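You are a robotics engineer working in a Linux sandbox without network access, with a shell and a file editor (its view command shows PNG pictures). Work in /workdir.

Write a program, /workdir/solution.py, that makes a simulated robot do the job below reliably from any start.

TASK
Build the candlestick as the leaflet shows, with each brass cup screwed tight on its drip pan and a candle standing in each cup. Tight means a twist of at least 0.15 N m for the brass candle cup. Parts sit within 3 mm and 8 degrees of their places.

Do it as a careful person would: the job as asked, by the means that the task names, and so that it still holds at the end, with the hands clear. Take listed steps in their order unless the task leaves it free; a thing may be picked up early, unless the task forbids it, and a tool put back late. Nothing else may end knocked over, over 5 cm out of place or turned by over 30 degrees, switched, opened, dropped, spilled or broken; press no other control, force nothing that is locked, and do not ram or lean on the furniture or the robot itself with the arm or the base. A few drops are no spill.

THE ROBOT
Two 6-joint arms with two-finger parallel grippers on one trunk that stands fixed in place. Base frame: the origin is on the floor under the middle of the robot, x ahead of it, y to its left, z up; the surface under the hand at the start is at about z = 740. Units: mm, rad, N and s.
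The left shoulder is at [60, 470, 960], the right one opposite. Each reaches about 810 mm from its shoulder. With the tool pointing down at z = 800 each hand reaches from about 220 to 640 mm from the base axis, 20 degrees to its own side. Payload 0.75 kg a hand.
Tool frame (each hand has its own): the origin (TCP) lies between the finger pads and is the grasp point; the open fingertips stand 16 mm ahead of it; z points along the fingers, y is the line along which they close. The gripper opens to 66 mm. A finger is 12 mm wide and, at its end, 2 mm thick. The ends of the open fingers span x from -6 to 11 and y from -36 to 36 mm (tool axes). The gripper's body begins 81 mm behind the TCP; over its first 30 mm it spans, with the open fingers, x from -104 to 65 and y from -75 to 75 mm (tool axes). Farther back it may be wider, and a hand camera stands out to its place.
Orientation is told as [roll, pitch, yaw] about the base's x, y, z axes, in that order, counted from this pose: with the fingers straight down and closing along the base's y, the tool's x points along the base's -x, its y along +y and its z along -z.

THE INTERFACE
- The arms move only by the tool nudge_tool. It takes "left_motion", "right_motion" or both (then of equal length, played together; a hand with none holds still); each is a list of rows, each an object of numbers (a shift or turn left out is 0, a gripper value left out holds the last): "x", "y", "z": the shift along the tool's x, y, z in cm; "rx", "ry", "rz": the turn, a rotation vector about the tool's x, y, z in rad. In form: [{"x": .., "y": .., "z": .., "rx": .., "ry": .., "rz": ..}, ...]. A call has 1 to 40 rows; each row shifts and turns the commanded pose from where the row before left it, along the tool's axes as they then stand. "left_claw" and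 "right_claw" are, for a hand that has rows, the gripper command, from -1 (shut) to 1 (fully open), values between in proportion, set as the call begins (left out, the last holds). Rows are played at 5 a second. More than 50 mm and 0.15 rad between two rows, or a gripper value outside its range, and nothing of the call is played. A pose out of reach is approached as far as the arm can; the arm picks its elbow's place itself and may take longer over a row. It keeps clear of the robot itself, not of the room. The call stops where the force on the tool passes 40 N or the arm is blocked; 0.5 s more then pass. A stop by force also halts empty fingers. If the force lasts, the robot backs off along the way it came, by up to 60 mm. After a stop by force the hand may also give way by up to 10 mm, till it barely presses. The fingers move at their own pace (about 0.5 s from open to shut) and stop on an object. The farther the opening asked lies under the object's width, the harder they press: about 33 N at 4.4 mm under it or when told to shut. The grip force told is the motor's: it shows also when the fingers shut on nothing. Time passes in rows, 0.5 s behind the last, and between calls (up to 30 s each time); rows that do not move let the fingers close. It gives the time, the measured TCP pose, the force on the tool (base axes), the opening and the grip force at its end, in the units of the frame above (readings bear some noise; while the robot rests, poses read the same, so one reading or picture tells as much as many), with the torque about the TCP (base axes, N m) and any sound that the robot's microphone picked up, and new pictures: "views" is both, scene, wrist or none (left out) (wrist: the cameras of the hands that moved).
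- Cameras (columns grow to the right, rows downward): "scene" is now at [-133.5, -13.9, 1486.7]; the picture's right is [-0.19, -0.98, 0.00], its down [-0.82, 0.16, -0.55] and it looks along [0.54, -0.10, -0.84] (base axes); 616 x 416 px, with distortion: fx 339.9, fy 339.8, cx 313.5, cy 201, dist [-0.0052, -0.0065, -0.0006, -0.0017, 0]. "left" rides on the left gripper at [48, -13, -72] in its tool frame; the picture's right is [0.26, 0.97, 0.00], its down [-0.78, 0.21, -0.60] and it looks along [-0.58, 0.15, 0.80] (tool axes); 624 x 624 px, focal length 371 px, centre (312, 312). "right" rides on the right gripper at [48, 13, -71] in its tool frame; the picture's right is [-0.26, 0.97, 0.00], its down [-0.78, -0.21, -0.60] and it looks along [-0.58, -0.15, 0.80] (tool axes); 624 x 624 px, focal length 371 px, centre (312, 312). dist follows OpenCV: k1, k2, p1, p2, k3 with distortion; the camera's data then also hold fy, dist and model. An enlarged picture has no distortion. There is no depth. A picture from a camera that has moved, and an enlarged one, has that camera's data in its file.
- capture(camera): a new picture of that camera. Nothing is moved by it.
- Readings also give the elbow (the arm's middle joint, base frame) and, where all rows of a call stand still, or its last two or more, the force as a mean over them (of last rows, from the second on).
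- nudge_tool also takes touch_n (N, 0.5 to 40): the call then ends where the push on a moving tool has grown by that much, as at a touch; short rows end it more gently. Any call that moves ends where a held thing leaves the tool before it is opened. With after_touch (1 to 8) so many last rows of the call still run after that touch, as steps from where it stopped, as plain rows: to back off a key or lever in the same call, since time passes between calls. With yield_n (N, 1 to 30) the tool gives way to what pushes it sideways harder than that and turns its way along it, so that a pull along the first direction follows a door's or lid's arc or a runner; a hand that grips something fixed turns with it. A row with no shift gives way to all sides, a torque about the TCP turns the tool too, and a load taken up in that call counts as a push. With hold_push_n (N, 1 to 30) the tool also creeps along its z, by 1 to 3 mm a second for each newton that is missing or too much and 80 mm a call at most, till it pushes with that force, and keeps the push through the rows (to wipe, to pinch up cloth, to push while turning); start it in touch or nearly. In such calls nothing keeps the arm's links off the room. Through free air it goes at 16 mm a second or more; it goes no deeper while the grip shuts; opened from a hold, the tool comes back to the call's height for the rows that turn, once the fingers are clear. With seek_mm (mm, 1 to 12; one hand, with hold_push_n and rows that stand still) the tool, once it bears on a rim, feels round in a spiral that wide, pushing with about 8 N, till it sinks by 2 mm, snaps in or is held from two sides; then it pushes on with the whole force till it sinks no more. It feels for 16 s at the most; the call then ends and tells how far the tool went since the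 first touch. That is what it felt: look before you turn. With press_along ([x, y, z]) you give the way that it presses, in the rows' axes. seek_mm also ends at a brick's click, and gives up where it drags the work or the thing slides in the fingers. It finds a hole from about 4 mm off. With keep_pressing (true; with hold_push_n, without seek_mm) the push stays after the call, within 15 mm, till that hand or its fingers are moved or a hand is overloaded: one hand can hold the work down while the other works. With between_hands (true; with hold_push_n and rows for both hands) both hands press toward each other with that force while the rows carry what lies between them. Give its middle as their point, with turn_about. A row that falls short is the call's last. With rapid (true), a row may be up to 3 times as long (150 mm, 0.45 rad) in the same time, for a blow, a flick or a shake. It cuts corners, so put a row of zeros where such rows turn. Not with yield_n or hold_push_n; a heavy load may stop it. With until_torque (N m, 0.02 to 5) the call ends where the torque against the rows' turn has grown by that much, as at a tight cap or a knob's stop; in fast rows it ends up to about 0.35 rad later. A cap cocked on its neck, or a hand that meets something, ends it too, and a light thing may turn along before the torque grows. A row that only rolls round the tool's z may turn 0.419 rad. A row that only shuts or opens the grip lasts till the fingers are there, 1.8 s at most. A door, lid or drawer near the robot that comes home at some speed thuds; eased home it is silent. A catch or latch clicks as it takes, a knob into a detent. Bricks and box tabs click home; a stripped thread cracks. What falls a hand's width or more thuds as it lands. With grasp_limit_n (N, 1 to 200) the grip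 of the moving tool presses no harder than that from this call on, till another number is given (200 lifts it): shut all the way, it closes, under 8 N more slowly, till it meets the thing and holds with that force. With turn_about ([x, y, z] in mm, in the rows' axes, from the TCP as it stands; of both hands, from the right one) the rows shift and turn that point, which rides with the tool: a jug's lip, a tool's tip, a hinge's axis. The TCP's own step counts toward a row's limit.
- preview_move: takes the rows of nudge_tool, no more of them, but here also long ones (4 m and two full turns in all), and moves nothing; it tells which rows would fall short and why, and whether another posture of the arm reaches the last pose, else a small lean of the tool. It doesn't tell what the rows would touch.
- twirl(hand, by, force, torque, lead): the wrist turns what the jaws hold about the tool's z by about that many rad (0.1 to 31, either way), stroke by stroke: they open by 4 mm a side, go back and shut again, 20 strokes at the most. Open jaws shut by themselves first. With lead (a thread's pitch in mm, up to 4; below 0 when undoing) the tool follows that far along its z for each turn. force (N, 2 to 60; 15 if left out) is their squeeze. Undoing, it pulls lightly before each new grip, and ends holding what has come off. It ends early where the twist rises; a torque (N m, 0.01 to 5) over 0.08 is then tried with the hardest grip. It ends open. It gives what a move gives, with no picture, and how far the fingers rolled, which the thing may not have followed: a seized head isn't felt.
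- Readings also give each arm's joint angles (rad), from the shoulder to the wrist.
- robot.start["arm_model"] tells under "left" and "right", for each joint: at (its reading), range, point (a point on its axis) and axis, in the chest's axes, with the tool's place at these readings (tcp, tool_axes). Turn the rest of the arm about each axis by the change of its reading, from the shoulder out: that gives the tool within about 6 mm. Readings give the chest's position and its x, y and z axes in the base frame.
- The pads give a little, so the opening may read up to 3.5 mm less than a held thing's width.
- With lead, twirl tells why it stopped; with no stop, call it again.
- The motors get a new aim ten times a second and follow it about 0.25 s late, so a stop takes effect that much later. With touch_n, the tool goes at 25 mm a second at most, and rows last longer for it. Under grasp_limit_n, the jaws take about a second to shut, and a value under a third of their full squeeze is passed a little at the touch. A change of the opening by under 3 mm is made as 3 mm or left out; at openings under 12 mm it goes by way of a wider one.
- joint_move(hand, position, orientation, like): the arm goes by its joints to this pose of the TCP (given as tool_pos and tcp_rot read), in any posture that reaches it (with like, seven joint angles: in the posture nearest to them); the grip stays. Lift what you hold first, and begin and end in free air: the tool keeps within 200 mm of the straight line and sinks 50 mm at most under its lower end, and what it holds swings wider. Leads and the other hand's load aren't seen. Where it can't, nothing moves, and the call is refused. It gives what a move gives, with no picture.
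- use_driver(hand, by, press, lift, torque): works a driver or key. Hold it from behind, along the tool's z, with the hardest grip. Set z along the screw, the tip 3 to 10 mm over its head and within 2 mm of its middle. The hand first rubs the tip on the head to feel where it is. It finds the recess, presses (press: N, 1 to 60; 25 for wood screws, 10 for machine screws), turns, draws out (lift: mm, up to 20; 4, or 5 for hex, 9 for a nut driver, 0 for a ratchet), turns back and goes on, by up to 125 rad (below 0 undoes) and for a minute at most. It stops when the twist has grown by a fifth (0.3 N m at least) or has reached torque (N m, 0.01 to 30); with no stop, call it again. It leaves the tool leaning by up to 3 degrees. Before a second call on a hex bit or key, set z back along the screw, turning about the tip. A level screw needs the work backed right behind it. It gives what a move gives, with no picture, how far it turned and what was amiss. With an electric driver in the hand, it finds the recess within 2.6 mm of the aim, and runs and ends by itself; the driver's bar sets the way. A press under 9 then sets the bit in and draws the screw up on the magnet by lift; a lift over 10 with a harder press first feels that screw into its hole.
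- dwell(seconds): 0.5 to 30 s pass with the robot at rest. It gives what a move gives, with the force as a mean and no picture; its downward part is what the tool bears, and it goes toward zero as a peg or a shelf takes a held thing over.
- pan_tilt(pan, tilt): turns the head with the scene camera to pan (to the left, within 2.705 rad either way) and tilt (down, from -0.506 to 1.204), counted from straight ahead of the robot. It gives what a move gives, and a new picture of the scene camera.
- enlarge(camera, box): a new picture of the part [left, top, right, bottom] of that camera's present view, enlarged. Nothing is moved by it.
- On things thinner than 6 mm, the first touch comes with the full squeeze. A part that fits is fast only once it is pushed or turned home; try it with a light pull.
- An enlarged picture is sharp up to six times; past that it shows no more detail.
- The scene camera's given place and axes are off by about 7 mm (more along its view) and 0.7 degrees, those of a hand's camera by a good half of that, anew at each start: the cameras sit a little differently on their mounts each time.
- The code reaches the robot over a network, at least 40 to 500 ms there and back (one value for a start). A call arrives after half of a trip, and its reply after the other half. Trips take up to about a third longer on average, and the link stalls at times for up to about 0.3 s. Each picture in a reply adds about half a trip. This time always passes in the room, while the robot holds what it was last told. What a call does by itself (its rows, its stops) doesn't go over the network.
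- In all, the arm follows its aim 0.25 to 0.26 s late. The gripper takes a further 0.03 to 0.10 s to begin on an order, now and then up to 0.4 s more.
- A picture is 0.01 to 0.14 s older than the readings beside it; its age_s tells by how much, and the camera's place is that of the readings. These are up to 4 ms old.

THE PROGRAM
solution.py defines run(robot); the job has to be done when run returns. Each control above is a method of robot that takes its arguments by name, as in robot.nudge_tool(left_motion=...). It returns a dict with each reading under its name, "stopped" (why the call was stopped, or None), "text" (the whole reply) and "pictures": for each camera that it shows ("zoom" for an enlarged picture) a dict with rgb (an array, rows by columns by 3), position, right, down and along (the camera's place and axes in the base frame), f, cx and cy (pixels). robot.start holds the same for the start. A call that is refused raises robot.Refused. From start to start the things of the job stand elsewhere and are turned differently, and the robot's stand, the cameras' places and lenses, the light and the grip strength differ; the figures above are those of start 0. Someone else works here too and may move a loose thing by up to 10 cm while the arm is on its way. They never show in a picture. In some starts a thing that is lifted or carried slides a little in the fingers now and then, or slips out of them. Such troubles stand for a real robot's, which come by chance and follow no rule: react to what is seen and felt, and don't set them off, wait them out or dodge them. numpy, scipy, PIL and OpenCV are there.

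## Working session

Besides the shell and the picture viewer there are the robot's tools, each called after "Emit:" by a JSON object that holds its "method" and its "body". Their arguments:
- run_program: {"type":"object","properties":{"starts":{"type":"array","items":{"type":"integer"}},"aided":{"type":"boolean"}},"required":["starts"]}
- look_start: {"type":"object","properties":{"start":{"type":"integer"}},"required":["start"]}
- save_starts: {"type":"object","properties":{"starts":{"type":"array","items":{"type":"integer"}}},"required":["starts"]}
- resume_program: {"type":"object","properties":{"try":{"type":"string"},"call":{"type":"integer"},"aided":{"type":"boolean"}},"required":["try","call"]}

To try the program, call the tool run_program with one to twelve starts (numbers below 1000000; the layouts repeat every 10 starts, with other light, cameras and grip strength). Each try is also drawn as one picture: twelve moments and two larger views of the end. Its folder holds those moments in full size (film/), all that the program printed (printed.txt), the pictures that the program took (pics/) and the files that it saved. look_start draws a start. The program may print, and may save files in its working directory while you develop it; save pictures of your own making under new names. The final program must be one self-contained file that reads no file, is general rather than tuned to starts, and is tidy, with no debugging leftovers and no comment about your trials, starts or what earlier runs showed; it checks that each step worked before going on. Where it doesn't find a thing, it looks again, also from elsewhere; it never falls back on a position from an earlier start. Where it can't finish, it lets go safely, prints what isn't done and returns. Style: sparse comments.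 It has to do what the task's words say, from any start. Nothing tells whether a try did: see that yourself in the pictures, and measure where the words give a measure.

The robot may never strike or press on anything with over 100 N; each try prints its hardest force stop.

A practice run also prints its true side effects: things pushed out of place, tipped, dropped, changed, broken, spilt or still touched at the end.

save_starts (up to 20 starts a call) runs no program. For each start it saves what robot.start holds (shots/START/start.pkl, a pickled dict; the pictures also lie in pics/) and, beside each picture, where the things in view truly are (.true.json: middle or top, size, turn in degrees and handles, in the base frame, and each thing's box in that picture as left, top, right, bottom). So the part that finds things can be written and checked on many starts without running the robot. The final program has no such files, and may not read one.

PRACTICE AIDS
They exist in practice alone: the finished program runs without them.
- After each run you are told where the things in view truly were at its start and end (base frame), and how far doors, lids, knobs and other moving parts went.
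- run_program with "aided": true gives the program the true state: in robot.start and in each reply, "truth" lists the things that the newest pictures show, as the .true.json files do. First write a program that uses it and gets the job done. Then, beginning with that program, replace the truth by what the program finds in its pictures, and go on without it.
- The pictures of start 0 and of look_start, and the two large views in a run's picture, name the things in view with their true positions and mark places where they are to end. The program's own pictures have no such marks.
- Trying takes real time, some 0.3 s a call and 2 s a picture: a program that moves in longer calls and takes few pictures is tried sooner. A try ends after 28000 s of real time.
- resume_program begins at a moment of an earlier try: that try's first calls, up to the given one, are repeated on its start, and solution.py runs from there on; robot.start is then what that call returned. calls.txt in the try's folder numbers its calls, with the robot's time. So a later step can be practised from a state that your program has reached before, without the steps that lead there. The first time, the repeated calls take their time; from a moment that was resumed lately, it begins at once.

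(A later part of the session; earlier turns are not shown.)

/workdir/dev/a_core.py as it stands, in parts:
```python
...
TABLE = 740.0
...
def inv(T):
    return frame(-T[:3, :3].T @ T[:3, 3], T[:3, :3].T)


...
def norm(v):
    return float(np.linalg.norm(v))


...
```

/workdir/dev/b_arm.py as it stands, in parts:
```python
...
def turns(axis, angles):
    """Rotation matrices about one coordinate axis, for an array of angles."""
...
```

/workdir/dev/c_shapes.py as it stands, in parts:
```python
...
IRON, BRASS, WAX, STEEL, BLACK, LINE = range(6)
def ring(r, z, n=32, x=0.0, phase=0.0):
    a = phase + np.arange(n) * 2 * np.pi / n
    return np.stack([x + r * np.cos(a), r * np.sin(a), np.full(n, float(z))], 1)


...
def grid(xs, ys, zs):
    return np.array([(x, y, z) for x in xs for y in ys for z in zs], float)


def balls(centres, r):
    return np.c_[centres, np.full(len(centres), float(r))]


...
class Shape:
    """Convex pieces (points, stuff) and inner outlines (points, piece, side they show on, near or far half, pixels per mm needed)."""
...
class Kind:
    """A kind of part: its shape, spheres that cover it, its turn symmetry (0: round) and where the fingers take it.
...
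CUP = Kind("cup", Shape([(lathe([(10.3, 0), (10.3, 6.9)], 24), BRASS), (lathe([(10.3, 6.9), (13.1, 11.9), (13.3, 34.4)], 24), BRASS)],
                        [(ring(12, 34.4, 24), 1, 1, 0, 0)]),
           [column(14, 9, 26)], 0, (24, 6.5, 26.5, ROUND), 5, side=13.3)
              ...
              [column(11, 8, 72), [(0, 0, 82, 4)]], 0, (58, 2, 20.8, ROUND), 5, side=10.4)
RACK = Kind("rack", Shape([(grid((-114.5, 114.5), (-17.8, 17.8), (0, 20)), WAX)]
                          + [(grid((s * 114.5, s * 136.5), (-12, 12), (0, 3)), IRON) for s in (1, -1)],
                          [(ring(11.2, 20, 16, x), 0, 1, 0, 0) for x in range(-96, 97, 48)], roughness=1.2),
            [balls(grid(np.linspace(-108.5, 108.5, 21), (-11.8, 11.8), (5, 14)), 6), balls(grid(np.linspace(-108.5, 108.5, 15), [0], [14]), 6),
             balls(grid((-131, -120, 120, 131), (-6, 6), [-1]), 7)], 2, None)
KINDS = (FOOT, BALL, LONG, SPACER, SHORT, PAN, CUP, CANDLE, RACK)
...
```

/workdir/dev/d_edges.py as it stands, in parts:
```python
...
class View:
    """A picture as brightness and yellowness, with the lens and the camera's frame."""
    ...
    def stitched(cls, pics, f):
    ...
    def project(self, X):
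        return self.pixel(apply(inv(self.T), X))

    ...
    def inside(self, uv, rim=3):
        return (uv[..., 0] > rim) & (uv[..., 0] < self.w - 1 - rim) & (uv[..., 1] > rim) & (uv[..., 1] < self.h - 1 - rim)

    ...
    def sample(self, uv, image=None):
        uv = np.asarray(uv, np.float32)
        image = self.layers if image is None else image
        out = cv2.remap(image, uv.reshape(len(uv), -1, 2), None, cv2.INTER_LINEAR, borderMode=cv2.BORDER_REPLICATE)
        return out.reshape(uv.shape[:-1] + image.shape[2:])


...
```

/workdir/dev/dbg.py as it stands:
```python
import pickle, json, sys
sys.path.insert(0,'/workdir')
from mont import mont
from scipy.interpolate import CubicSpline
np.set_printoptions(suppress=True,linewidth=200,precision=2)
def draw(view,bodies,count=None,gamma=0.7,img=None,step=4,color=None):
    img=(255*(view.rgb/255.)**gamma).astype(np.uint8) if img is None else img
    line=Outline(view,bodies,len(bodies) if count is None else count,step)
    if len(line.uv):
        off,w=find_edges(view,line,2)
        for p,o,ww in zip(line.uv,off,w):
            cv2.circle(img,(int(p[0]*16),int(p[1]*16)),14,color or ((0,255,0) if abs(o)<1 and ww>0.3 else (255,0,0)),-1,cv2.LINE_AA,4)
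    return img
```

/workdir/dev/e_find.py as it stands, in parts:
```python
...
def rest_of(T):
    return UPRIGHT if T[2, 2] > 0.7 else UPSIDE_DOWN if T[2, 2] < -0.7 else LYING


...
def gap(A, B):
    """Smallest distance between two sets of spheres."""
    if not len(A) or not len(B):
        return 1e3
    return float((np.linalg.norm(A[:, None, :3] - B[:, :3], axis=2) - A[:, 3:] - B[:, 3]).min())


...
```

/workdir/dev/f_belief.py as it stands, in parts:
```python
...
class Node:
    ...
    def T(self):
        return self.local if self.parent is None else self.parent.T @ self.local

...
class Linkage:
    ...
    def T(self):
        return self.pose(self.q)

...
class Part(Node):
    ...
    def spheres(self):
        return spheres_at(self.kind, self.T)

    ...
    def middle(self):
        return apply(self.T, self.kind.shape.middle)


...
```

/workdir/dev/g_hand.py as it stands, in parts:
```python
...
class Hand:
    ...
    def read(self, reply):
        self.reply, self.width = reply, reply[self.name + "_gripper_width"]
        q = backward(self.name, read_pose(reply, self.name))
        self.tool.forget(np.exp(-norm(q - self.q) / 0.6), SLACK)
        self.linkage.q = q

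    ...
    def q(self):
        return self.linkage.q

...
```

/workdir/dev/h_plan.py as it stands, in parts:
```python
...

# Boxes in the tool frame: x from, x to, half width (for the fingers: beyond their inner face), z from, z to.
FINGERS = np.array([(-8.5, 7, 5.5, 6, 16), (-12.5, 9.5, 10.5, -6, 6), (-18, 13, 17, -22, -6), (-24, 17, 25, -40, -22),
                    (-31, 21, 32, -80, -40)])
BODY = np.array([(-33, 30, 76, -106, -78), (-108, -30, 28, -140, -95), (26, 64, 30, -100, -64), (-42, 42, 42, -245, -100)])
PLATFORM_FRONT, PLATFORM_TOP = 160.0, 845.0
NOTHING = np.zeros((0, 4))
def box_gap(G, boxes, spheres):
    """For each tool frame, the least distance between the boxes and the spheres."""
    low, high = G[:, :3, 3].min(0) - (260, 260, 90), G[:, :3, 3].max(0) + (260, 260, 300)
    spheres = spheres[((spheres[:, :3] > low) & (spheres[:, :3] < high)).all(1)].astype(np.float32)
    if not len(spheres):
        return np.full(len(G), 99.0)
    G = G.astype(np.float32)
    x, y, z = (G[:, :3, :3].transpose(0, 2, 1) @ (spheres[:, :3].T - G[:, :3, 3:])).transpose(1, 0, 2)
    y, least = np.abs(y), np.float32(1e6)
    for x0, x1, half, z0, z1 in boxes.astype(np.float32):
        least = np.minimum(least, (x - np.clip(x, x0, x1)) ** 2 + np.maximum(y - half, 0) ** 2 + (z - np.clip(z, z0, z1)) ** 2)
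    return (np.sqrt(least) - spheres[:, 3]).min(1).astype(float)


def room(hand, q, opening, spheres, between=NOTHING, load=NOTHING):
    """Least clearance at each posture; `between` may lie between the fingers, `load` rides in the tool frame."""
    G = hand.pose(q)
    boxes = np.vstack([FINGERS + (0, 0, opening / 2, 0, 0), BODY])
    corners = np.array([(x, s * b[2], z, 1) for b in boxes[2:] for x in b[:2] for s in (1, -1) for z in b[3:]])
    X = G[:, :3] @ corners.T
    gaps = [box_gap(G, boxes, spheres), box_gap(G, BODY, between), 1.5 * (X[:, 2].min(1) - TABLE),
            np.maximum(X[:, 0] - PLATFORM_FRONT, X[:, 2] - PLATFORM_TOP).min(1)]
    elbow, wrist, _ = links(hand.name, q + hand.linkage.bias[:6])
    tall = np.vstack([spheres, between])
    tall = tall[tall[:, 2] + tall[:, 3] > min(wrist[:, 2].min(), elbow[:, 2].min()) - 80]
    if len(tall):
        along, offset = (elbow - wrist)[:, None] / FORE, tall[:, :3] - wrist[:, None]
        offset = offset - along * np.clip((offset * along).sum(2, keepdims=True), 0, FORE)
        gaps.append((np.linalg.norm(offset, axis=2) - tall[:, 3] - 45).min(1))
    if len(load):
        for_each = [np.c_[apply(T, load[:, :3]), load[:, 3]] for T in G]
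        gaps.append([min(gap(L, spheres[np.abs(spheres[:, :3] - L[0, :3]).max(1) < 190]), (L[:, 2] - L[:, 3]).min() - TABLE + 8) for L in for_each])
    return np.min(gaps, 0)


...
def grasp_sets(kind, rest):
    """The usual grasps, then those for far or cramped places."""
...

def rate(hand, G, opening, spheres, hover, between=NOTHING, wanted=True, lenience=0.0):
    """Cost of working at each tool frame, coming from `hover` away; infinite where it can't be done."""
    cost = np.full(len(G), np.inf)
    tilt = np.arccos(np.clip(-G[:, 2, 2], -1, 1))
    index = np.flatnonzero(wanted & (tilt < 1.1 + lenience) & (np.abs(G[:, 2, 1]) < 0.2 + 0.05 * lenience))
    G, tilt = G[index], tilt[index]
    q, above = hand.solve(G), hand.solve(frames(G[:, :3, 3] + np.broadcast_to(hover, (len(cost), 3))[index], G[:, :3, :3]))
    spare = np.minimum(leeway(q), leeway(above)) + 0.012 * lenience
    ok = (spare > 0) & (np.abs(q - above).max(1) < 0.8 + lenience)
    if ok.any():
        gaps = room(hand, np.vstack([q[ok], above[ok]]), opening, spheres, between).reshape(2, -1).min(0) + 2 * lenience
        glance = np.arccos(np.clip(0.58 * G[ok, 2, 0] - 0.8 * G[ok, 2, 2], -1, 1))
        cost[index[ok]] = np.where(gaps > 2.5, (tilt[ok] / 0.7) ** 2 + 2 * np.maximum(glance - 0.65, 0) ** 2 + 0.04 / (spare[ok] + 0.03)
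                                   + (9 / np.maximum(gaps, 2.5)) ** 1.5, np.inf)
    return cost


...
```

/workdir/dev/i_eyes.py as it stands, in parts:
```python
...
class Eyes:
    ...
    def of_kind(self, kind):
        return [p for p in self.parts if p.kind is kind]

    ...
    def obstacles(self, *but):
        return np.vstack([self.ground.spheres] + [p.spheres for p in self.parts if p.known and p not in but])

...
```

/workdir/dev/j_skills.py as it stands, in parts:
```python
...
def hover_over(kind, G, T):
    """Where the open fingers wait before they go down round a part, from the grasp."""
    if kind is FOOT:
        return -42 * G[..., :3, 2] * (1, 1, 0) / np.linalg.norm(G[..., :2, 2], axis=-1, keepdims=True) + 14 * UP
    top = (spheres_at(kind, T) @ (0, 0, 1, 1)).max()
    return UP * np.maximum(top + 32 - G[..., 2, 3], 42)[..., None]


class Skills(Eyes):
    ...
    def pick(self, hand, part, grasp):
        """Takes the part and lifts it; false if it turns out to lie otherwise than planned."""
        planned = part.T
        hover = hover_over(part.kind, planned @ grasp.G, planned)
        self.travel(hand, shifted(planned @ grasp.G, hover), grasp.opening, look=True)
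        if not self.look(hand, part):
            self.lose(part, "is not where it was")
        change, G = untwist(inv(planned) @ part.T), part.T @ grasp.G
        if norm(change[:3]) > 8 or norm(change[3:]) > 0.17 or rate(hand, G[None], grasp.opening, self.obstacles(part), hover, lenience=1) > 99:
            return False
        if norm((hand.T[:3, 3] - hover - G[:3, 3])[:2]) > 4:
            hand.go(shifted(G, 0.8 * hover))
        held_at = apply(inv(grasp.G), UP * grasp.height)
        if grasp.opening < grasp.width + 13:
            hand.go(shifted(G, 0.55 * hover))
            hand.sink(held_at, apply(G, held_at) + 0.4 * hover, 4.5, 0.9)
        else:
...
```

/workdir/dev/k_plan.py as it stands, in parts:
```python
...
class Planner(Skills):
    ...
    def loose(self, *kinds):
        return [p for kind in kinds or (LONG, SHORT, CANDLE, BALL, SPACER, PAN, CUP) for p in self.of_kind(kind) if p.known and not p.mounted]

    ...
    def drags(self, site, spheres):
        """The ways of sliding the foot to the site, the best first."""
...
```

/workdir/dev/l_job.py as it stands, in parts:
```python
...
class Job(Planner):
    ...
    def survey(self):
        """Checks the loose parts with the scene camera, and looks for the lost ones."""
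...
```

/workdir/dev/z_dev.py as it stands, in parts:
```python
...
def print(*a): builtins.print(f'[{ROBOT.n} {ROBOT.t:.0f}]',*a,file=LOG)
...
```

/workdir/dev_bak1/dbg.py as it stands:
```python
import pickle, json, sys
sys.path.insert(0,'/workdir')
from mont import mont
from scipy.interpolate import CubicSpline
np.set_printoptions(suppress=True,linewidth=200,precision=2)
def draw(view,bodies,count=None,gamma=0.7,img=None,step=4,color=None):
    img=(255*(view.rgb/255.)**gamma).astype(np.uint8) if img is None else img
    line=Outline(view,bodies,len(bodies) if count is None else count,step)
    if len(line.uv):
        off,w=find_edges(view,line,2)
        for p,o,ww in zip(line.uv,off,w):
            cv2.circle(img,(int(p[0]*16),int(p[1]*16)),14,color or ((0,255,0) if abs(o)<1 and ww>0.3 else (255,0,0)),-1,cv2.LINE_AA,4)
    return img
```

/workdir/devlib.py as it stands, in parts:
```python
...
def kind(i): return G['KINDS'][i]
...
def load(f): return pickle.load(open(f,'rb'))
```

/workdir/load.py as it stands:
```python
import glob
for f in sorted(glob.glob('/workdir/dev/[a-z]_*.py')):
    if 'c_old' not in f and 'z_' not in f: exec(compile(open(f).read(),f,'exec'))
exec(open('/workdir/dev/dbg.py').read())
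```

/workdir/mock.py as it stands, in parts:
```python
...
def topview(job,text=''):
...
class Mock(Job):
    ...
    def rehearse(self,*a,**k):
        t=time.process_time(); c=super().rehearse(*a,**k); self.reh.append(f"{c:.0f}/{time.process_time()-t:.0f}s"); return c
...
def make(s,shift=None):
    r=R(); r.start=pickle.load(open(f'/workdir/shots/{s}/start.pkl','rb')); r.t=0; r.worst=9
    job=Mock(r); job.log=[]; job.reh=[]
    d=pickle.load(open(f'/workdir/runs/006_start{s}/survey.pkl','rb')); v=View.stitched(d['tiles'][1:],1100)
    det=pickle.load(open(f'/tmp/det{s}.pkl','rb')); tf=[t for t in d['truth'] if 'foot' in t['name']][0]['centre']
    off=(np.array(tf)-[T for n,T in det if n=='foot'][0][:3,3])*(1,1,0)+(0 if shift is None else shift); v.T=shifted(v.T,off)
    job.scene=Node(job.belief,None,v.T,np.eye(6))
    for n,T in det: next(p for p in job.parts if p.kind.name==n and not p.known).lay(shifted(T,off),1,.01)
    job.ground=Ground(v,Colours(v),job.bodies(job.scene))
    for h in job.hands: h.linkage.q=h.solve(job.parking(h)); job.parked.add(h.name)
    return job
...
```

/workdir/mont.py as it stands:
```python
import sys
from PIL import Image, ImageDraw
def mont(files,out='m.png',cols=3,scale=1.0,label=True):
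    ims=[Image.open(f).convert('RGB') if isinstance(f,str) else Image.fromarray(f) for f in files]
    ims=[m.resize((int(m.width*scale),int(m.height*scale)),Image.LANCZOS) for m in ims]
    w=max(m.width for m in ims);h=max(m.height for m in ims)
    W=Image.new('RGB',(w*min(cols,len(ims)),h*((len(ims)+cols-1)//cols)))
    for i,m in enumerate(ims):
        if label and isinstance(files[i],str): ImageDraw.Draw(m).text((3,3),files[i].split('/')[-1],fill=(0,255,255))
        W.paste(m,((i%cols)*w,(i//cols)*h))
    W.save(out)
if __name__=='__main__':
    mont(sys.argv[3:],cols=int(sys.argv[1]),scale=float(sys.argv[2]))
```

```bash
cd /workdir; cat > mk.sh <<'E'
export OMP_NUM_THREADS=1 OPENBLAS_NUM_THREADS=1
(O=mock_a.png timeout 570 python3 mock.py $1 > mock_a.txt 2>&1 & O=mock_b.png timeout 570 python3 mock.py $2 > mock_b.txt 2>&1; wait); cat mock_a.txt mock_b.txt
E
chmod +x mk.sh; V=1 ./mk.sh "0 1 2 3 4" "5 6 7 8 9"
```

```text
0 OK 30 site [390. -50.] cpu 21 sim 1575 lee -0.06 178/2s 183/3s 174/2s 180/2s inf/2s 180/2s 76/1s
    r:lon(10>10) r:can(0>0) r:can(0>0) r:cup~(0>0) r:cup~(40>50) r:cup~(46>44) r:cup~(0>0) r:cup~(34>56) r:cup~(34>56) r:cup~(46>44) r:foo(50>50) r:bal(10>10)* r:lon(0>0)* r:spa(20>20)* l:sho(20>20)* l:pan(36>36)* l:pan(0>0)* l:pan(36>36)* l:pan(0>0)* l:pan(20>20)* l:cup(0>0)* r:cup(0>0)* r:cup(0>0)* r:cup(0>0)* r:cup(0>0)* r:can(28>28)* r:can(0>0)* r:can(10>10)* r:can(0>0)* r:can(0>0)*
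1 OK 32 site [315.  50.] cpu 35 sim 1675 lee 0.04 inf/2s 203/2s inf/2s 198/2s inf/2s inf/2s inf/1s inf/2s inf/1s 206/2s inf/1s inf/2s inf/1s inf/2s 197/2s inf/2s inf/2s 204/2s 74/1s
    l:lon(0>0) r:can(0>0) r:spa(10>10) r:cup~(0>0) l:cup~(46>44) l:cup~(46>44) r:cup~(0>0) l:cup~(46>44) r:cup~(0>0) l:cup~(46>44) r:cup~!(12>6) r:cup~(46>44) l:foo(36>36) r:bal(20>20)* l:lon(10>10)* r:spa(10>10)* l:sho(28>28)* l:pan(10>10)* l:pan(0>0)* l:pan(0>0)* l:pan(10>10)* l:pan(10>10)* r:cup(0>0)* l:cup(0>0)* l:cup(0>0)* l:cup(0>0)* r:cup(0>0)* r:can(28>28)* r:can(0>0)* r:can(28>28)* r:can(0>0)* r:can(10>10)*
2 FAIL no free way for the left hand 17 site [360.  50.] cpu 31 sim 583 lee 0.06 229/2s 218/2s inf/2s inf/2s inf/2s inf/6s 226/2s inf/1s inf/2s 219/2s 224/2s 77/1s
    r:lon(0>0) l:bal(10>10) l:pan(0>0) r:cup~(15>15) l:cup~(46>44) r:cup~(15>15) l:cup~(46>44) r:cup~(15>15) r:cup~(34>56) l:cup~(0>0) l:cup~(46>44) r:cup~(0>0) r:cup~(40>50) l:foo(36>36) l:bal(0>0)* r:lon(20>20)* r:spa(10>10)*
3 OK 30 site [375. -50.] cpu 24 sim 1571 lee 0.03 204/2s inf/1s 188/2s 191/2s 190/2s inf/1s inf/1s inf/2s inf/2s 196/2s 91/1s
    l:lon(10>10) r:cup~(0>0) r:cup~(46>44) r:cup~(46>44) r:cup~(0>0) r:cup~(46>44) r:cup~(0>0) l:cup~(46>44) r:cup~(40>50) r:foo(36>36) r:bal(36>36)* l:lon(20>20)* r:spa(36>36)* l:sho(20>20)* l:pan(36>36)* l:pan(0>0)* l:pan(28>28)* l:pan(0>0)* l:pan(10>10)* r:cup(0>0)* l:cup(0>0)* r:cup(0>0)* r:cup(0>0)* r:cup(0>0)* r:can(10>10)* r:can(0>0)* r:can(20>20)* r:can(0>0)* r:can(56>56) r:can(0>0)*
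4 OK 33 site [360.  75.] cpu 45 sim 1638 lee 0.03 201/2s inf/2s 207/2s 197/2s inf/2s inf/2s inf/2s inf/2s inf/2s inf/2s inf/2s inf/2s inf/2s inf/2s 199/2s inf/2s inf/1s inf/2s 76/1s
    l:lon(0>0) l:can(10>10) r:bal(0>0) l:pan(0>0) l:cup~(46>44) l:cup~(40>50) r:cup~(34>56) r:cup~(15>15) r:cup~(46>44) r:can(28>28) r:cup~(30>30) l:cup~(34>56) l:cup(0>0) r:foo(36>36) r:bal(20>20)* l:lon(10>10)* r:spa(20>20)* l:sho(20>20)* l:pan(0>0)* l:pan(0>0)* l:pan(0>0)* l:pan(0>0)* l:pan(0>0)* l:cup(0>0)* l:cup(0>0)* l:cup(0>0)* r:cup(0>0)* r:cup(0>0)* r:can(44>44)* r:can(0>0)* r:can(44>44)* l:can(10>10)* r:can(28>28)*
5 OK 33 site [390. 100.] cpu 119 sim 1681 lee 0.06 inf/3s inf/2s inf/4s inf/1s 344/18s inf/12s inf/3s inf/8s inf/11s inf/5s inf/13s inf/11s inf/10s 254/3s 215/2s inf/2s inf/2s 84/1s
    r:lon(10>10) l:can(0>0) l:can(10>10) l:pan(0>0) r:cup~(0>0) r:cup~(46>44) l:cup(0>0) r:cup~(0>0) l:cup~(40>50) r:cup~(40>50) l:cup~(40>50) r:cup~(15>15) l:cup~(34>56) l:foo(36>36) r:bal(28>28)* r:lon(28>28)* r:spa(44>44)* l:sho(0>0)* l:pan(0>0)* l:pan(0>0)* l:pan(0>0)* l:pan(0>0)* l:pan(10>10)* l:cup(0>0)* l:cup(0>0)* l:cup(0>0)* l:cup(0>0)* r:cup(0>0)* l:can(10>10)* l:can(0>0)* r:can(28>28)* r:can(44>44)* r:can(36>36)*
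6 OK 28 site [315.  25.] cpu 39 sim 1542 lee 0.02 163/2s 150/1s inf/2s inf/2s inf/1s inf/1s inf/1s inf/2s inf/2s inf/1s inf/1s inf/1s inf/1s inf/2s inf/3s inf/1s inf/1s inf/2s inf/1s inf/1s inf/2s inf/1s inf/1s inf/1s 75/1s
    l:lon(0>0) l:cup~(40>50) l:cup~(40>50) r:cup~(34>56) r:cup~(0>0) r:cup~(40>50) r:cup~(0>0) r:cup~(46>44) l:foo(36>36) r:bal(10>10)* l:lon(10>10)* r:spa(10>10)* l:sho(0>0)* l:pan(20>20)* l:pan(0>0)* l:pan(0>0)* l:pan(0>0)* l:pan(10>10)* r:cup(0>0)* l:cup(0>0)* l:cup(0>0)* r:cup(0>0)* r:cup(0>0)* r:can(20>20)* l:can(20>20)* r:can(20>20)* r:can(28>28)* r:can(44>44)*
7 OK 33 site [345. -25.] cpu 24 sim 1714 lee -0.05 196/2s 195/2s inf/2s inf/2s 198/2s 201/2s inf/1s 195/2s 77/1s
    l:lon(0>0) l:can(10>10) l:can(20>20) r:can(0>0) l:pan(0>0) r:cup~(34>56) r:cup~(0>0) r:cup~(40>50) l:cup~(46>44) r:cup~(15>15) r:cup~(46>44) r:cup~(0>0) r:cup~(40>50) l:foo(20>20) r:bal(0>0)* l:lon(10>10)* r:spa(0>0)* l:sho(36>36)* l:pan(10>10)* l:pan(0>0)* l:pan(28>28)* l:pan(10>10)* l:pan(0>0)* l:cup(0>0)* r:cup(0>0)* r:cup(0>0)* r:cup(0>0)* r:cup(0>0)* r:can(20>20)* l:can(10>10)* l:can(28>28)* r:can(10>10)* l:can(36>36)*
8 FAIL no place is found for the foot from which the job can be done 0 site None cpu 67 sim 0 lee 9.00 inf/2s inf/2s inf/2s inf/2s inf/2s inf/2s inf/2s inf/2s inf/3s inf/2s inf/4s inf/2s inf/2s inf/3s inf/3s inf/2s inf/2s inf/2s inf/3s inf/3s inf/3s inf/2s inf/3s inf/9s
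    
9 OK 27 site [360.   0.] cpu 21 sim 1498 lee -0.03 151/2s 150/1s inf/1s 153/1s 151/1s inf/1s inf/1s inf/1s inf/1s inf/1s inf/1s 157/1s 77/1s
    l:pan(0>0) r:cup~(34>56) r:cup~(40>50) r:cup~(30>30) r:cup~(46>44) r:cup~(40>50) r:cup~(40>50) r:foo(20>20) r:bal(20>20)* r:lon(0>0)* r:spa(0>0)* l:sho(28>28)* l:pan(28>28)* l:pan(0>0)* l:pan(10>10)* l:pan(0>0)* l:pan(20>20)* r:cup(0>0)* l:cup(0>0)* r:cup(0>0)* r:cup(0>0)* r:cup(0>0)* r:can(10>10)* r:can(0>0)* r:can(28>28)* l:can(44>44)* r:can(20>20)*
```

```bash
cd /workdir; cat > reh.py <<'E'
exec(open('/workdir/mock.py').read().split('if __na'+'me')[0])
s=int(sys.argv[1]); job=make(s%10); ims=[]
plan=Planner.plan
def lp(self):
    m=plan(self); self.last=topview(self) if not m or len(L)>44 else None
    if self.last is not None: IM[:]=[self.last]
    L.append(f"{m.hand.name[0]}:{m.part.kind.name[:3]}{'~' if rest_of(m.part.T) else ''}{'*' if m.slot else ''}" if m else 'STUCK'); return m
Planner.plan=lp; IM=[None]
sites=[x for x in job.sites()[:24] if job.drags(x,job.obstacles(job.foot,*job.loose()))]
for k in map(int,sys.argv[2:]):
    L=[]; IM[0]=None; c=job.rehearse(sites[k]); print(k,sites[k][:2,3],round(c,0),' '.join(L))
    if IM[0] is not None: ims.append(IM[0])
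ims=[topview(job)]+ims; ims+=[ims[0]*0]*(-len(ims)%3)
cv2.imwrite('m.png',np.vstack([np.hstack(ims[i:i+3]) for i in range(0,len(ims),3)]))
E
python3 reh.py 8 0 1; cp m.png a.png;  python3 reh.py 5 0 1 2 3 4 5 6; cp m.png b.png; python3 -c "
import cv2,numpy as np; cv2.imwrite('m.png',np.vstack([cv2.imread('a.png'),cv2.imread('b.png')]))"; python3 mont.py 1 0.8 m.png
```

```text
0 [375. -25.] inf r:lon l:pan r:cup~ r:cup~ r:cup~ l:cup~ r:cup~ r:cup~ r:cup~ r:cup~ r:foo* r:bal* r:lon* r:spa* l:sho* l:pan* l:pan* l:pan* l:pan* l:pan* r:cup* l:cup* r:cup* r:cup l:cup* STUCK
1 [390. -50.] inf r:lon l:pan r:cup~ r:cup~ r:cup~ l:cup~ r:cup~ r:cup~ r:cup~ r:cup~ r:foo* r:bal* r:lon* r:spa* l:sho* l:pan* l:pan* l:pan* l:pan* l:pan* l:cup* r:cup* r:cup* r:cup r:cup* STUCK
0 [330. -75.] inf l:lon r:can l:can r:can l:can r:cup~ r:cup~ l:cup r:cup~ r:cup~ l:cup~ r:cup~ r:cup~ r:cup STUCK
1 [375. -50.] inf l:lon r:can l:can r:can l:can r:cup~ r:cup~ l:cup~ r:cup~ l:cup~ r:cup~ r:cup r:cup~ STUCK
2 [330. -75.] inf l:lon r:can l:can r:can l:can l:cup~ l:cup~ r:cup~ r:cup~ r:cup~ r:cup~ r:cup~ r:cup~ r:cup r:can r:cup STUCK
3 [360. -75.] inf l:lon r:can l:can r:can l:can r:cup~ r:cup~ r:cup r:cup~ r:cup~ l:cup~ r:cup~ STUCK
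4 [ 345. -100.] 344.0 l:lon r:can r:can l:can r:cup~ r:cup~ r:cup~ r:cup~ r:cup~ l:cup r:cup~ r:cup~ l:can r:cup r:cup l:can r:cup r:cup r:cup r:cup r:cup r:cup r:cup r:can r:cup r:cup l:foo* r:bal* l:lon* r:spa* l:sho* l:pan* l:pan* l:pan* l:pan* l:pan r:pan* r:cup* r:cup* l:cup* r:cup r:cup* r:cup r:cup* l:can* r:can* l:can* l:can* l:can*
5 [360. -75.] inf l:lon r:can l:can r:can l:can r:cup~ r:cup~ r:cup~ r:cup~ l:cup~ r:cup~ r:cup~ r:cup r:cup r:cup l:can l:cup l:cup l:cup l:cup STUCK
6 [330. -75.] inf l:lon r:can l:can r:can l:can r:cup~ r:cup~ r:cup~ r:cup~ r:cup l:cup~ r:cup~ r:cup~ l:cup~ r:cup STUCK
```

View /workdir/m.png

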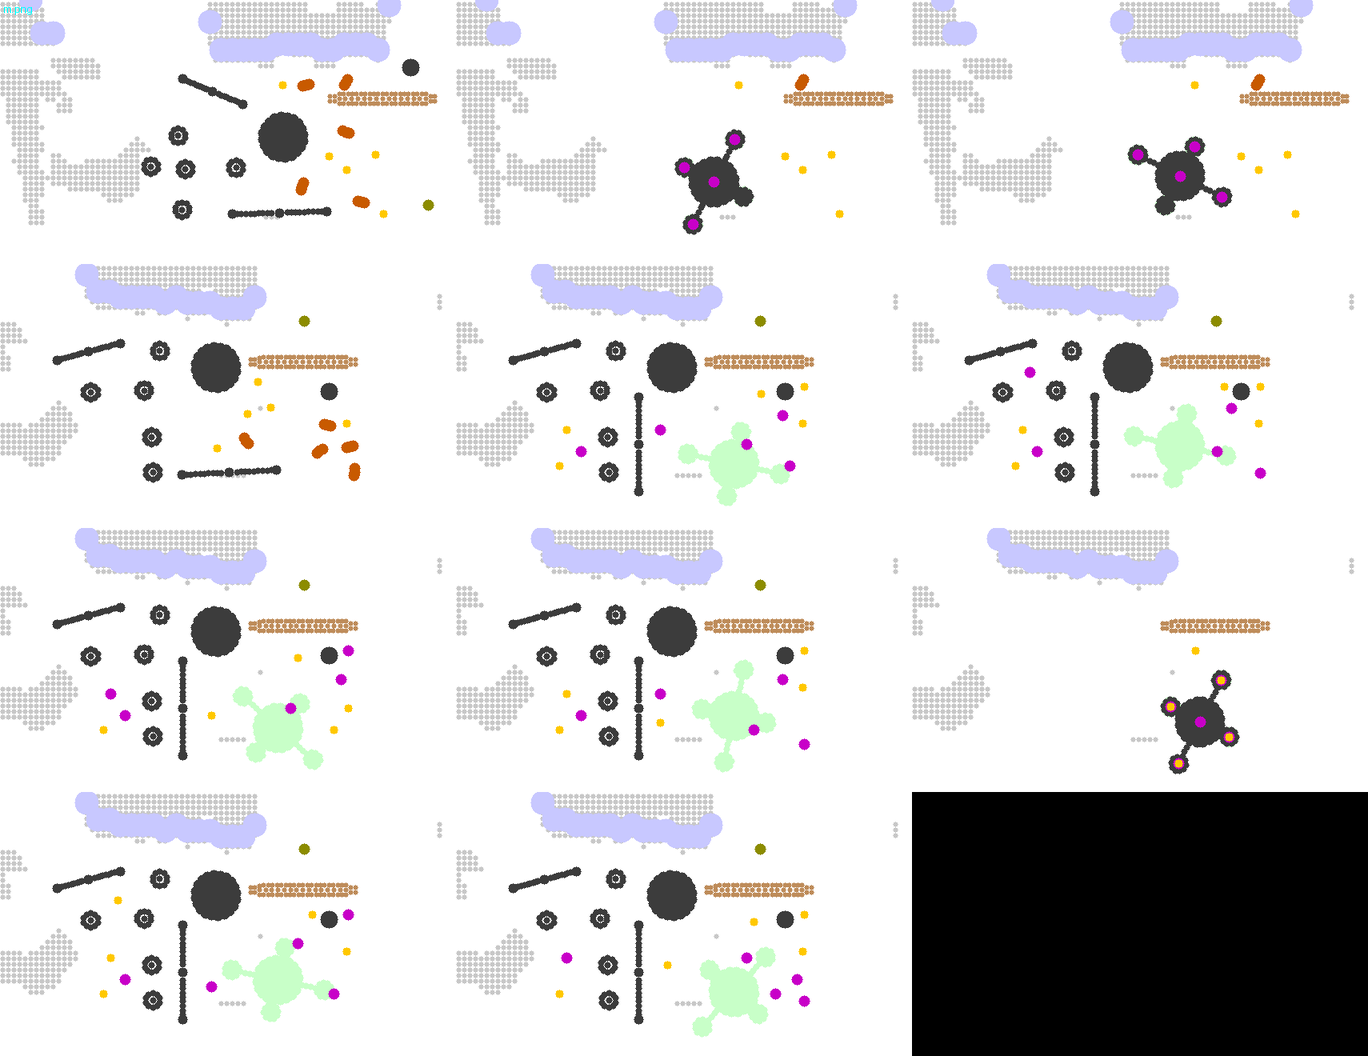

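```bash
cd /workdir; cat > why2.py <<'E'
exec(open('/workdir/mock.py').read().split('if __na'+'me')[0])
np.set_printoptions(suppress=True,precision=1,linewidth=200)
for s,kind,xy in((8,CUP,(623,-245)),):
    job=make(s); p=min(job.of_kind(kind),key=lambda p:norm(p.middle[:2]-xy)); h=job.hands[1]; rack=job.parts[-1]
    print(s,kind.name,p.middle,'axis',p.T[:3,2],'rack',rack.T[:3,3],rack.T[:3,0],'gap',gap(p.spheres,rack.spheres), 'base',p.T[:3,3])
    for gr in grasp_sets(kind,rest_of(p.T)):
        G=p.T@gr.G; c=rate(h,G,gr.opening,np.array([[0,0,0,1.]]),hover_over(kind,G,p.T)); out=[]
        for i in np.flatnonzero(np.isfinite(c)):
            boxes=np.vstack([FINGERS+(0,0,gr.opening/2,0,0),BODY]); S=np.vstack([job.ground.spheres,rack.spheres]); S=S[np.linalg.norm(S[:,:3]-p.middle,axis=1)<230]
            g=np.array([box_gap(G[i:i+1],b[None],S)[0] for b in boxes]); b=g.argmin(); k=np.argmin([box_gap(G[i:i+1],boxes[b][None],sp[None])[0] for sp in S])
            out.append((round(g.min(),1),gr.table[i],b,S[k]))
        print(' set',gr.opening,len(out))
        for o in sorted(out,key=lambda o:-o[0])[:4]: print('    ',*o)
E
python3 why2.py; python3 - <<'E'
import pickle,cv2,numpy as np
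exec(open('/workdir/load.py').read())
d=pickle.load(open(f'/workdir/runs/006_start8/survey.pkl','rb')); v=View.stitched(d['tiles'][1:],1100)
det=pickle.load(open('/tmp/det8.pkl','rb')); K={k.name:k for k in KINDS}
im=draw(v,[(K[n].shape,inv(v.T)@T) for n,T in det],gamma=1,step=3); T=[T for n,T in det if n=='rack'][0]; c=v.project(T[:3,3]+(30,90,0)).astype(int)
cv2.imwrite('/workdir/m.png',cv2.resize(im[c[1]-60:c[1]+60,c[0]-110:c[0]+90],None,fx=4,fy=4,interpolation=cv2.INTER_CUBIC)[...,::-1])
E
```

```text
8 cup [ 623.4 -244.9  753.3] axis [ 0.8 -0.6  0. ] rack [ 582.8 -336.8  740. ] [-0.  1.  0.] gap 2.265434568826553 base [ 609.3 -235.1  753.3]
 set 43.5 4
     0.5 [270. 105.  24.] 5 [ 706. -184.  832.   30.]
     -1.7 [  90. -120.   24.] 2 [ 594.5 -271.7  754.     6. ]
     -4.8 [270. 120.  24.] 2 [ 594.5 -260.9  754.     6. ]
     -14.1 [  90. -105.   24.] 6 [ 720. -268.  868.   30.]
 set 35.5 41
     1.0 [270.  108.   28.1] 5 [ 706. -184.  832.   30.]
     0.8 [  90. -114.   24.] 2 [ 594.5 -271.7  754.     6. ]
     -0.4 [270. 108.  24.] 2 [ 594.5 -260.9  754.     6. ]
     -0.5 [  90.  -120.    28.1] 2 [ 594.5 -271.7  754.     6. ]
 set 46.4 16
     -6.0 [102.  -90.   17.2] 1 [ 594.4 -239.2  754.     6. ]
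     -6.0 [108.  -90.   17.2] 1 [ 594.4 -239.2  754.     6. ]
     -6.0 [114.  -90.   17.2] 1 [ 594.4 -239.2  754.     6. ]
     -6.0 [120.  -90.   17.2] 1 [ 594.4 -239.2  754.     6. ]
```

View /workdir/m.png

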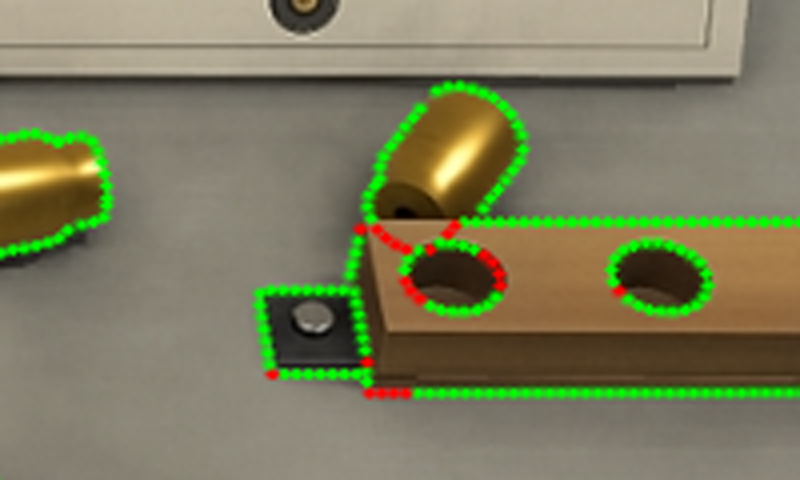

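```bash
cd /workdir; cat > sub.py <<'E'
def sub(p,*pairs):
    s=open(p).read()
    for a,b in pairs:
        assert a in s,(p,a)
        s=s.replace(a,b)
    open(p,'w').write(s)
def between(p,a,b):
    s=open(p).read(); i=s.index(a); return s[i:s.index(b,i)] if b else s[i:]
E
python3 - <<'E'
from sub import *
p='dev/c_shapes.py'
sub(p,(between(p,'RACK = Kind','            [balls(grid(np.linspace(-108.5'),'''RACK = Kind("rack", Shape([(grid(np.clip((x - 24, x + 24), -114.5, 114.5), (-17.8, 17.8), (0, 20)), WAX) for x in range(-96, 97, 48)]
                          + [(grid((s * 114.5, s * 136.5), (-12, 12), (0, 3)), IRON) for s in (1, -1)],
                          [(ring(11.2, 20, 16, 48 * (k - 2)), k, 1, 0, 0) for k in range(5)], roughness=1.2),
'''))
p='dev/h_plan.py'
sub(p,(between(p,'# Boxes in the tool','PLATFORM_FRONT, PLAT'),'''# Boxes in the tool frame: x from, x to, half width (for the fingers: beyond their inner face), z from, z to, whether it widens backwards.
FINGERS = np.array([(-5, 5, 1.5, -40, 16, 1), (-31, 21, 32, -80, -40, 0)])
BODY = np.array([(-33, 30, 76, -106, -78, 0), (-108, -30, 28, -140, -95, 0), (26, 64, 30, -100, -64, 0), (-42, 42, 42, -245, -100, 0)])
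'''),
(between(p,'    for x0, x1, half, z0, z1 in','    return (np.sqrt(least)'),'''    for x0, x1, half, z0, z1, widens in boxes.astype(np.float32):
        level = np.clip(z, z0, z1)
        if widens:
            x0, x1, half = x0 - 0.346 * (z1 - level), x1 + 0.209 * (z1 - level), half + 0.407 * (z1 - level)
        least = np.minimum(least, ((x - np.clip(x, x0, x1)) ** 2 + np.maximum(y - half, 0) ** 2) * (1 - 0.14 * widens) + (z - level) ** 2)
'''),
('''    boxes = np.vstack([FINGERS + (0, 0, opening / 2, 0, 0), BODY])
    corners = np.array([(x, s * b[2], z, 1) for b in boxes[2:] for x in b[:2] for s in (1, -1) for z in b[3:]])
    X = G[:, :3] @ corners.T
''','''    boxes = np.vstack([FINGERS + (0, 0, opening / 2, 0, 0, 0), BODY])
    X = G[:, :3, :3] @ np.vstack([grid(b[:2], (-b[2], b[2]), b[3:5]) for b in boxes[1:]]).T + G[:, :3, 3:]
'''),
("def rate(hand, G, opening, spheres,","def rate(hand, G, grasp, spheres,"),
("np.vstack([q[ok], above[ok]]), opening,","np.vstack([q[ok], above[ok]]), grasp.opening,"),
("np.where(gaps > 2.5, (tilt[ok] / 0.7) ** 2 + 2 * np.maximum(glance - 0.65, 0) ** 2 + 0.04 / (spare[ok] + 0.03)\n                                   + (9 / np.maximum(gaps, 2.5)) ** 1.5, np.inf)",
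 "np.where(gaps > min(0.26 * (grasp.opening - grasp.width), 4.5), (tilt[ok] / 0.7) ** 2 + 0.04 / (spare[ok] + 0.03)\n                                   + 2 * np.maximum(glance - 0.65, 0) ** 2 + (10 / np.maximum(gaps, 2)) ** 1.5, np.inf)"))
sub('dev/j_skills.py',("rate(hand, G[None], grasp.opening,","rate(hand, G[None], grasp,"))
s=open('dev/k_plan.py').read()
import re
s=re.sub(r'(rate\(.*?), grasps\.opening,',r'\1, grasps,',s); open('dev/k_plan.py','w').write(s)
E
grep -n "rate(" dev/k_plan.py | cut -c1-170
cat > gv.py <<'E'
exec(open('/workdir/mock.py').read().split('if __na'+'me')[0])
ims=[]
for s in map(int,sys.argv[1:]):
    job=make(s); d=pickle.load(open(f'/workdir/runs/006_start{s}/survey.pkl','rb')); v=View.stitched(d['tiles'][1:],1100); g=job.ground
    im=v.rgb.copy(); im[g.clutter>0]=im[g.clutter>0]*.6+(100,0,0); im[g.bright>0]=im[g.bright>0]*.6+(0,0,100); im[g.top==0]//=2
    for sp in g.spheres[g.spheres[:,3]>20]:
        if sp[2]<770: cv2.circle(im,tuple(g.view.project(sp[:3]*(1,1,0)+(-30,0,740)).astype(int).tolist()),4,(0,255,0),-1)
    im=cv2.resize(im,(760,380),interpolation=cv2.INTER_AREA); cv2.putText(im,str(s),(5,20),0,.7,(255,255,0),2); ims.append(im)
cv2.imwrite('m.png',np.vstack([np.hstack(ims[i:i+2]) for i in range(0,len(ims),2)])[...,::-1])
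E
python3 gv.py 0 1 2 7 8 9
```

```text
45:        cost = rate(hand, G, grasps, self.obstacles(part) if spheres is None else spheres, hover_over(part.kind, G, part.T))
52:        last = max(i for i, slot in enumerate(self.slots) if slot.kind is kind) + (kind.count > 1)
153:                cost += 0.2 * rate(hand, G[step], grasps, spheres, hover, wanted=np.isfinite(cost))
221:                    cost, i, j = best_pair(first, rate(hand, G, grasps, spheres, hover_over(kind, G, T[k]), wanted=wanted), families)
232:        return min(rate(h, T @ grasps.G, grasps, spheres, 45 * UP, wanted=steep).min() + 2 * (h not in hands) for h in self.hands)
257:        for extra, grasps in enumerate(grasp_sets(part.kind, rest_of(part.T))):
288:        return rate(hand, slot.T @ frame(UP * lift) @ grasps.G, grasps, spheres, UP * (slot.entry + 24 - lift), between,
```

View /workdir/m.png

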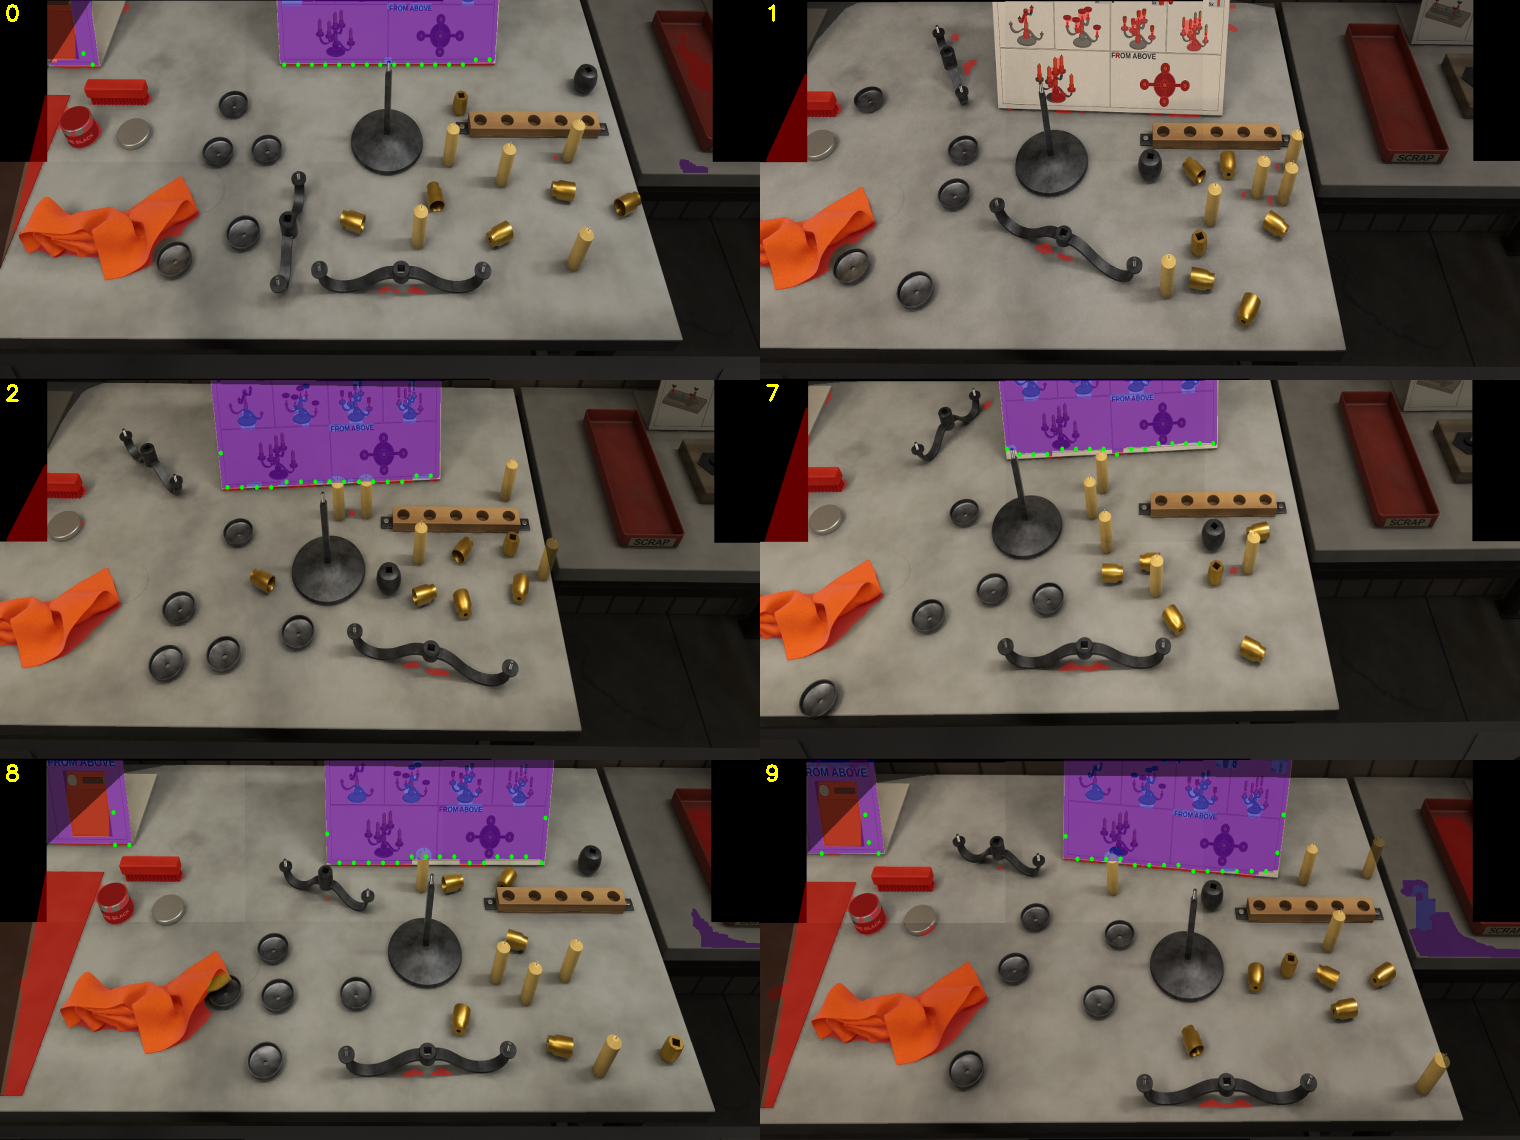

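```bash
cd /workdir; cat > lf.py <<'E'
exec(open('/workdir/load.py').read())
import time
def scores(view,G,poses,W,lean,top=170):
    s=np.linspace(8,top,22); up=np.array([np.sin(lean),0,np.cos(lean)])
    parts=[np.c_[np.zeros(30),np.linspace(-W/2,W/2,30),np.zeros(30)]]+[s[:,None]*up+(0,k*W/2,0) for k in(1,-1)]
    tot=1
    for P,g in zip(parts,G):
        X=P@turns(2,poses[:,2]).transpose(0,2,1)+np.c_[poses[:,:2],np.full(len(poses),TABLE)][:,None]
        uv=view.project(X); ins=view.inside(uv); v=np.vstack([view.sample(uv[i:i+20000],g) for i in range(0,len(uv),20000)])
        tot=tot*(0.1+(v*ins).sum(1)/np.maximum(ins.sum(1),8))
    return tot
def grads(view,sig):
    c=cv2.GaussianBlur(np.log(view.rgb.astype(np.float32)@np.float32([.6,.4,0])+15),(0,0),sig)
    dy,dx=np.gradient(c); f=lambda g:np.float32(np.maximum(g,0)/(np.maximum(g,0)+0.04/sig))
    return f(-dy),f(dx),f(-dx)
D=[]
for s in range(10):
    d=pickle.load(open(f'/workdir/runs/006_start{s}/survey.pkl','rb')); v=View.stitched(d['tiles'][1:],1100); D.append([v,grads(v,1.0),None])
    t=time.time(); P=grid(np.arange(600,860,5),np.arange(-280,240,6),np.radians(np.arange(-12,13,2))); G=grads(v,3)
    c=[(sc.max(),W,P[sc.argmax()]) for W in ((300,320,340,360,380) if s==0 else (W0,)) for sc in [scores(v,G,P,W,.25)]]; b=max(c,key=lambda a:a[0]); W0=b[1]
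    best=[]
    for W in range(W0-16,W0+17,2):
        for lean in np.arange(.1,.5,.03):
            Q=b[2]+grid(range(-4,5,2),range(-6,7,2),np.radians([-1,-.5,0,.5,1])); sc=scores(v,D[-1][1],Q,W,lean); best.append((sc.max(),W,lean,Q[sc.argmax()]))
    b2=max(best,key=lambda a:a[0]); print(s,round(b[0],2),W0,b[2],'fine',round(b2[0],2),b2[1],round(b2[2],2),round(time.time()-t,1))
E
python3 lf.py
```

```text
0 0.53 320 [775. -76.   0.] fine 0.45 308 0.46 1.6
1 0.28 320 [615.     8.     0.07] fine 0.16 320 0.25 0.5
2 0.2 320 [700.   164.    -0.17] fine 0.12 322 0.25 0.6
3 0.26 320 [780.   -52.     0.14] fine 0.24 314 0.28 0.8
4 0.26 320 [845.    74.    -0.03] fine 0.29 318 0.22 0.5
5 0.17 320 [840.   218.    -0.14] fine 0.19 308 0.25 0.5
6 0.21 320 [745.  140.   -0.1] fine 0.13 318 0.31 0.5
7 0.23 320 [770.   122.    -0.14] fine 0.12 320 0.25 0.5
8 0.19 320 [ 825.   -118.     -0.03] fine 0.21 330 0.28 0.5
9 0.2 320 [ 665.   -100.     -0.07] fine 0.22 330 0.46 0.5
```

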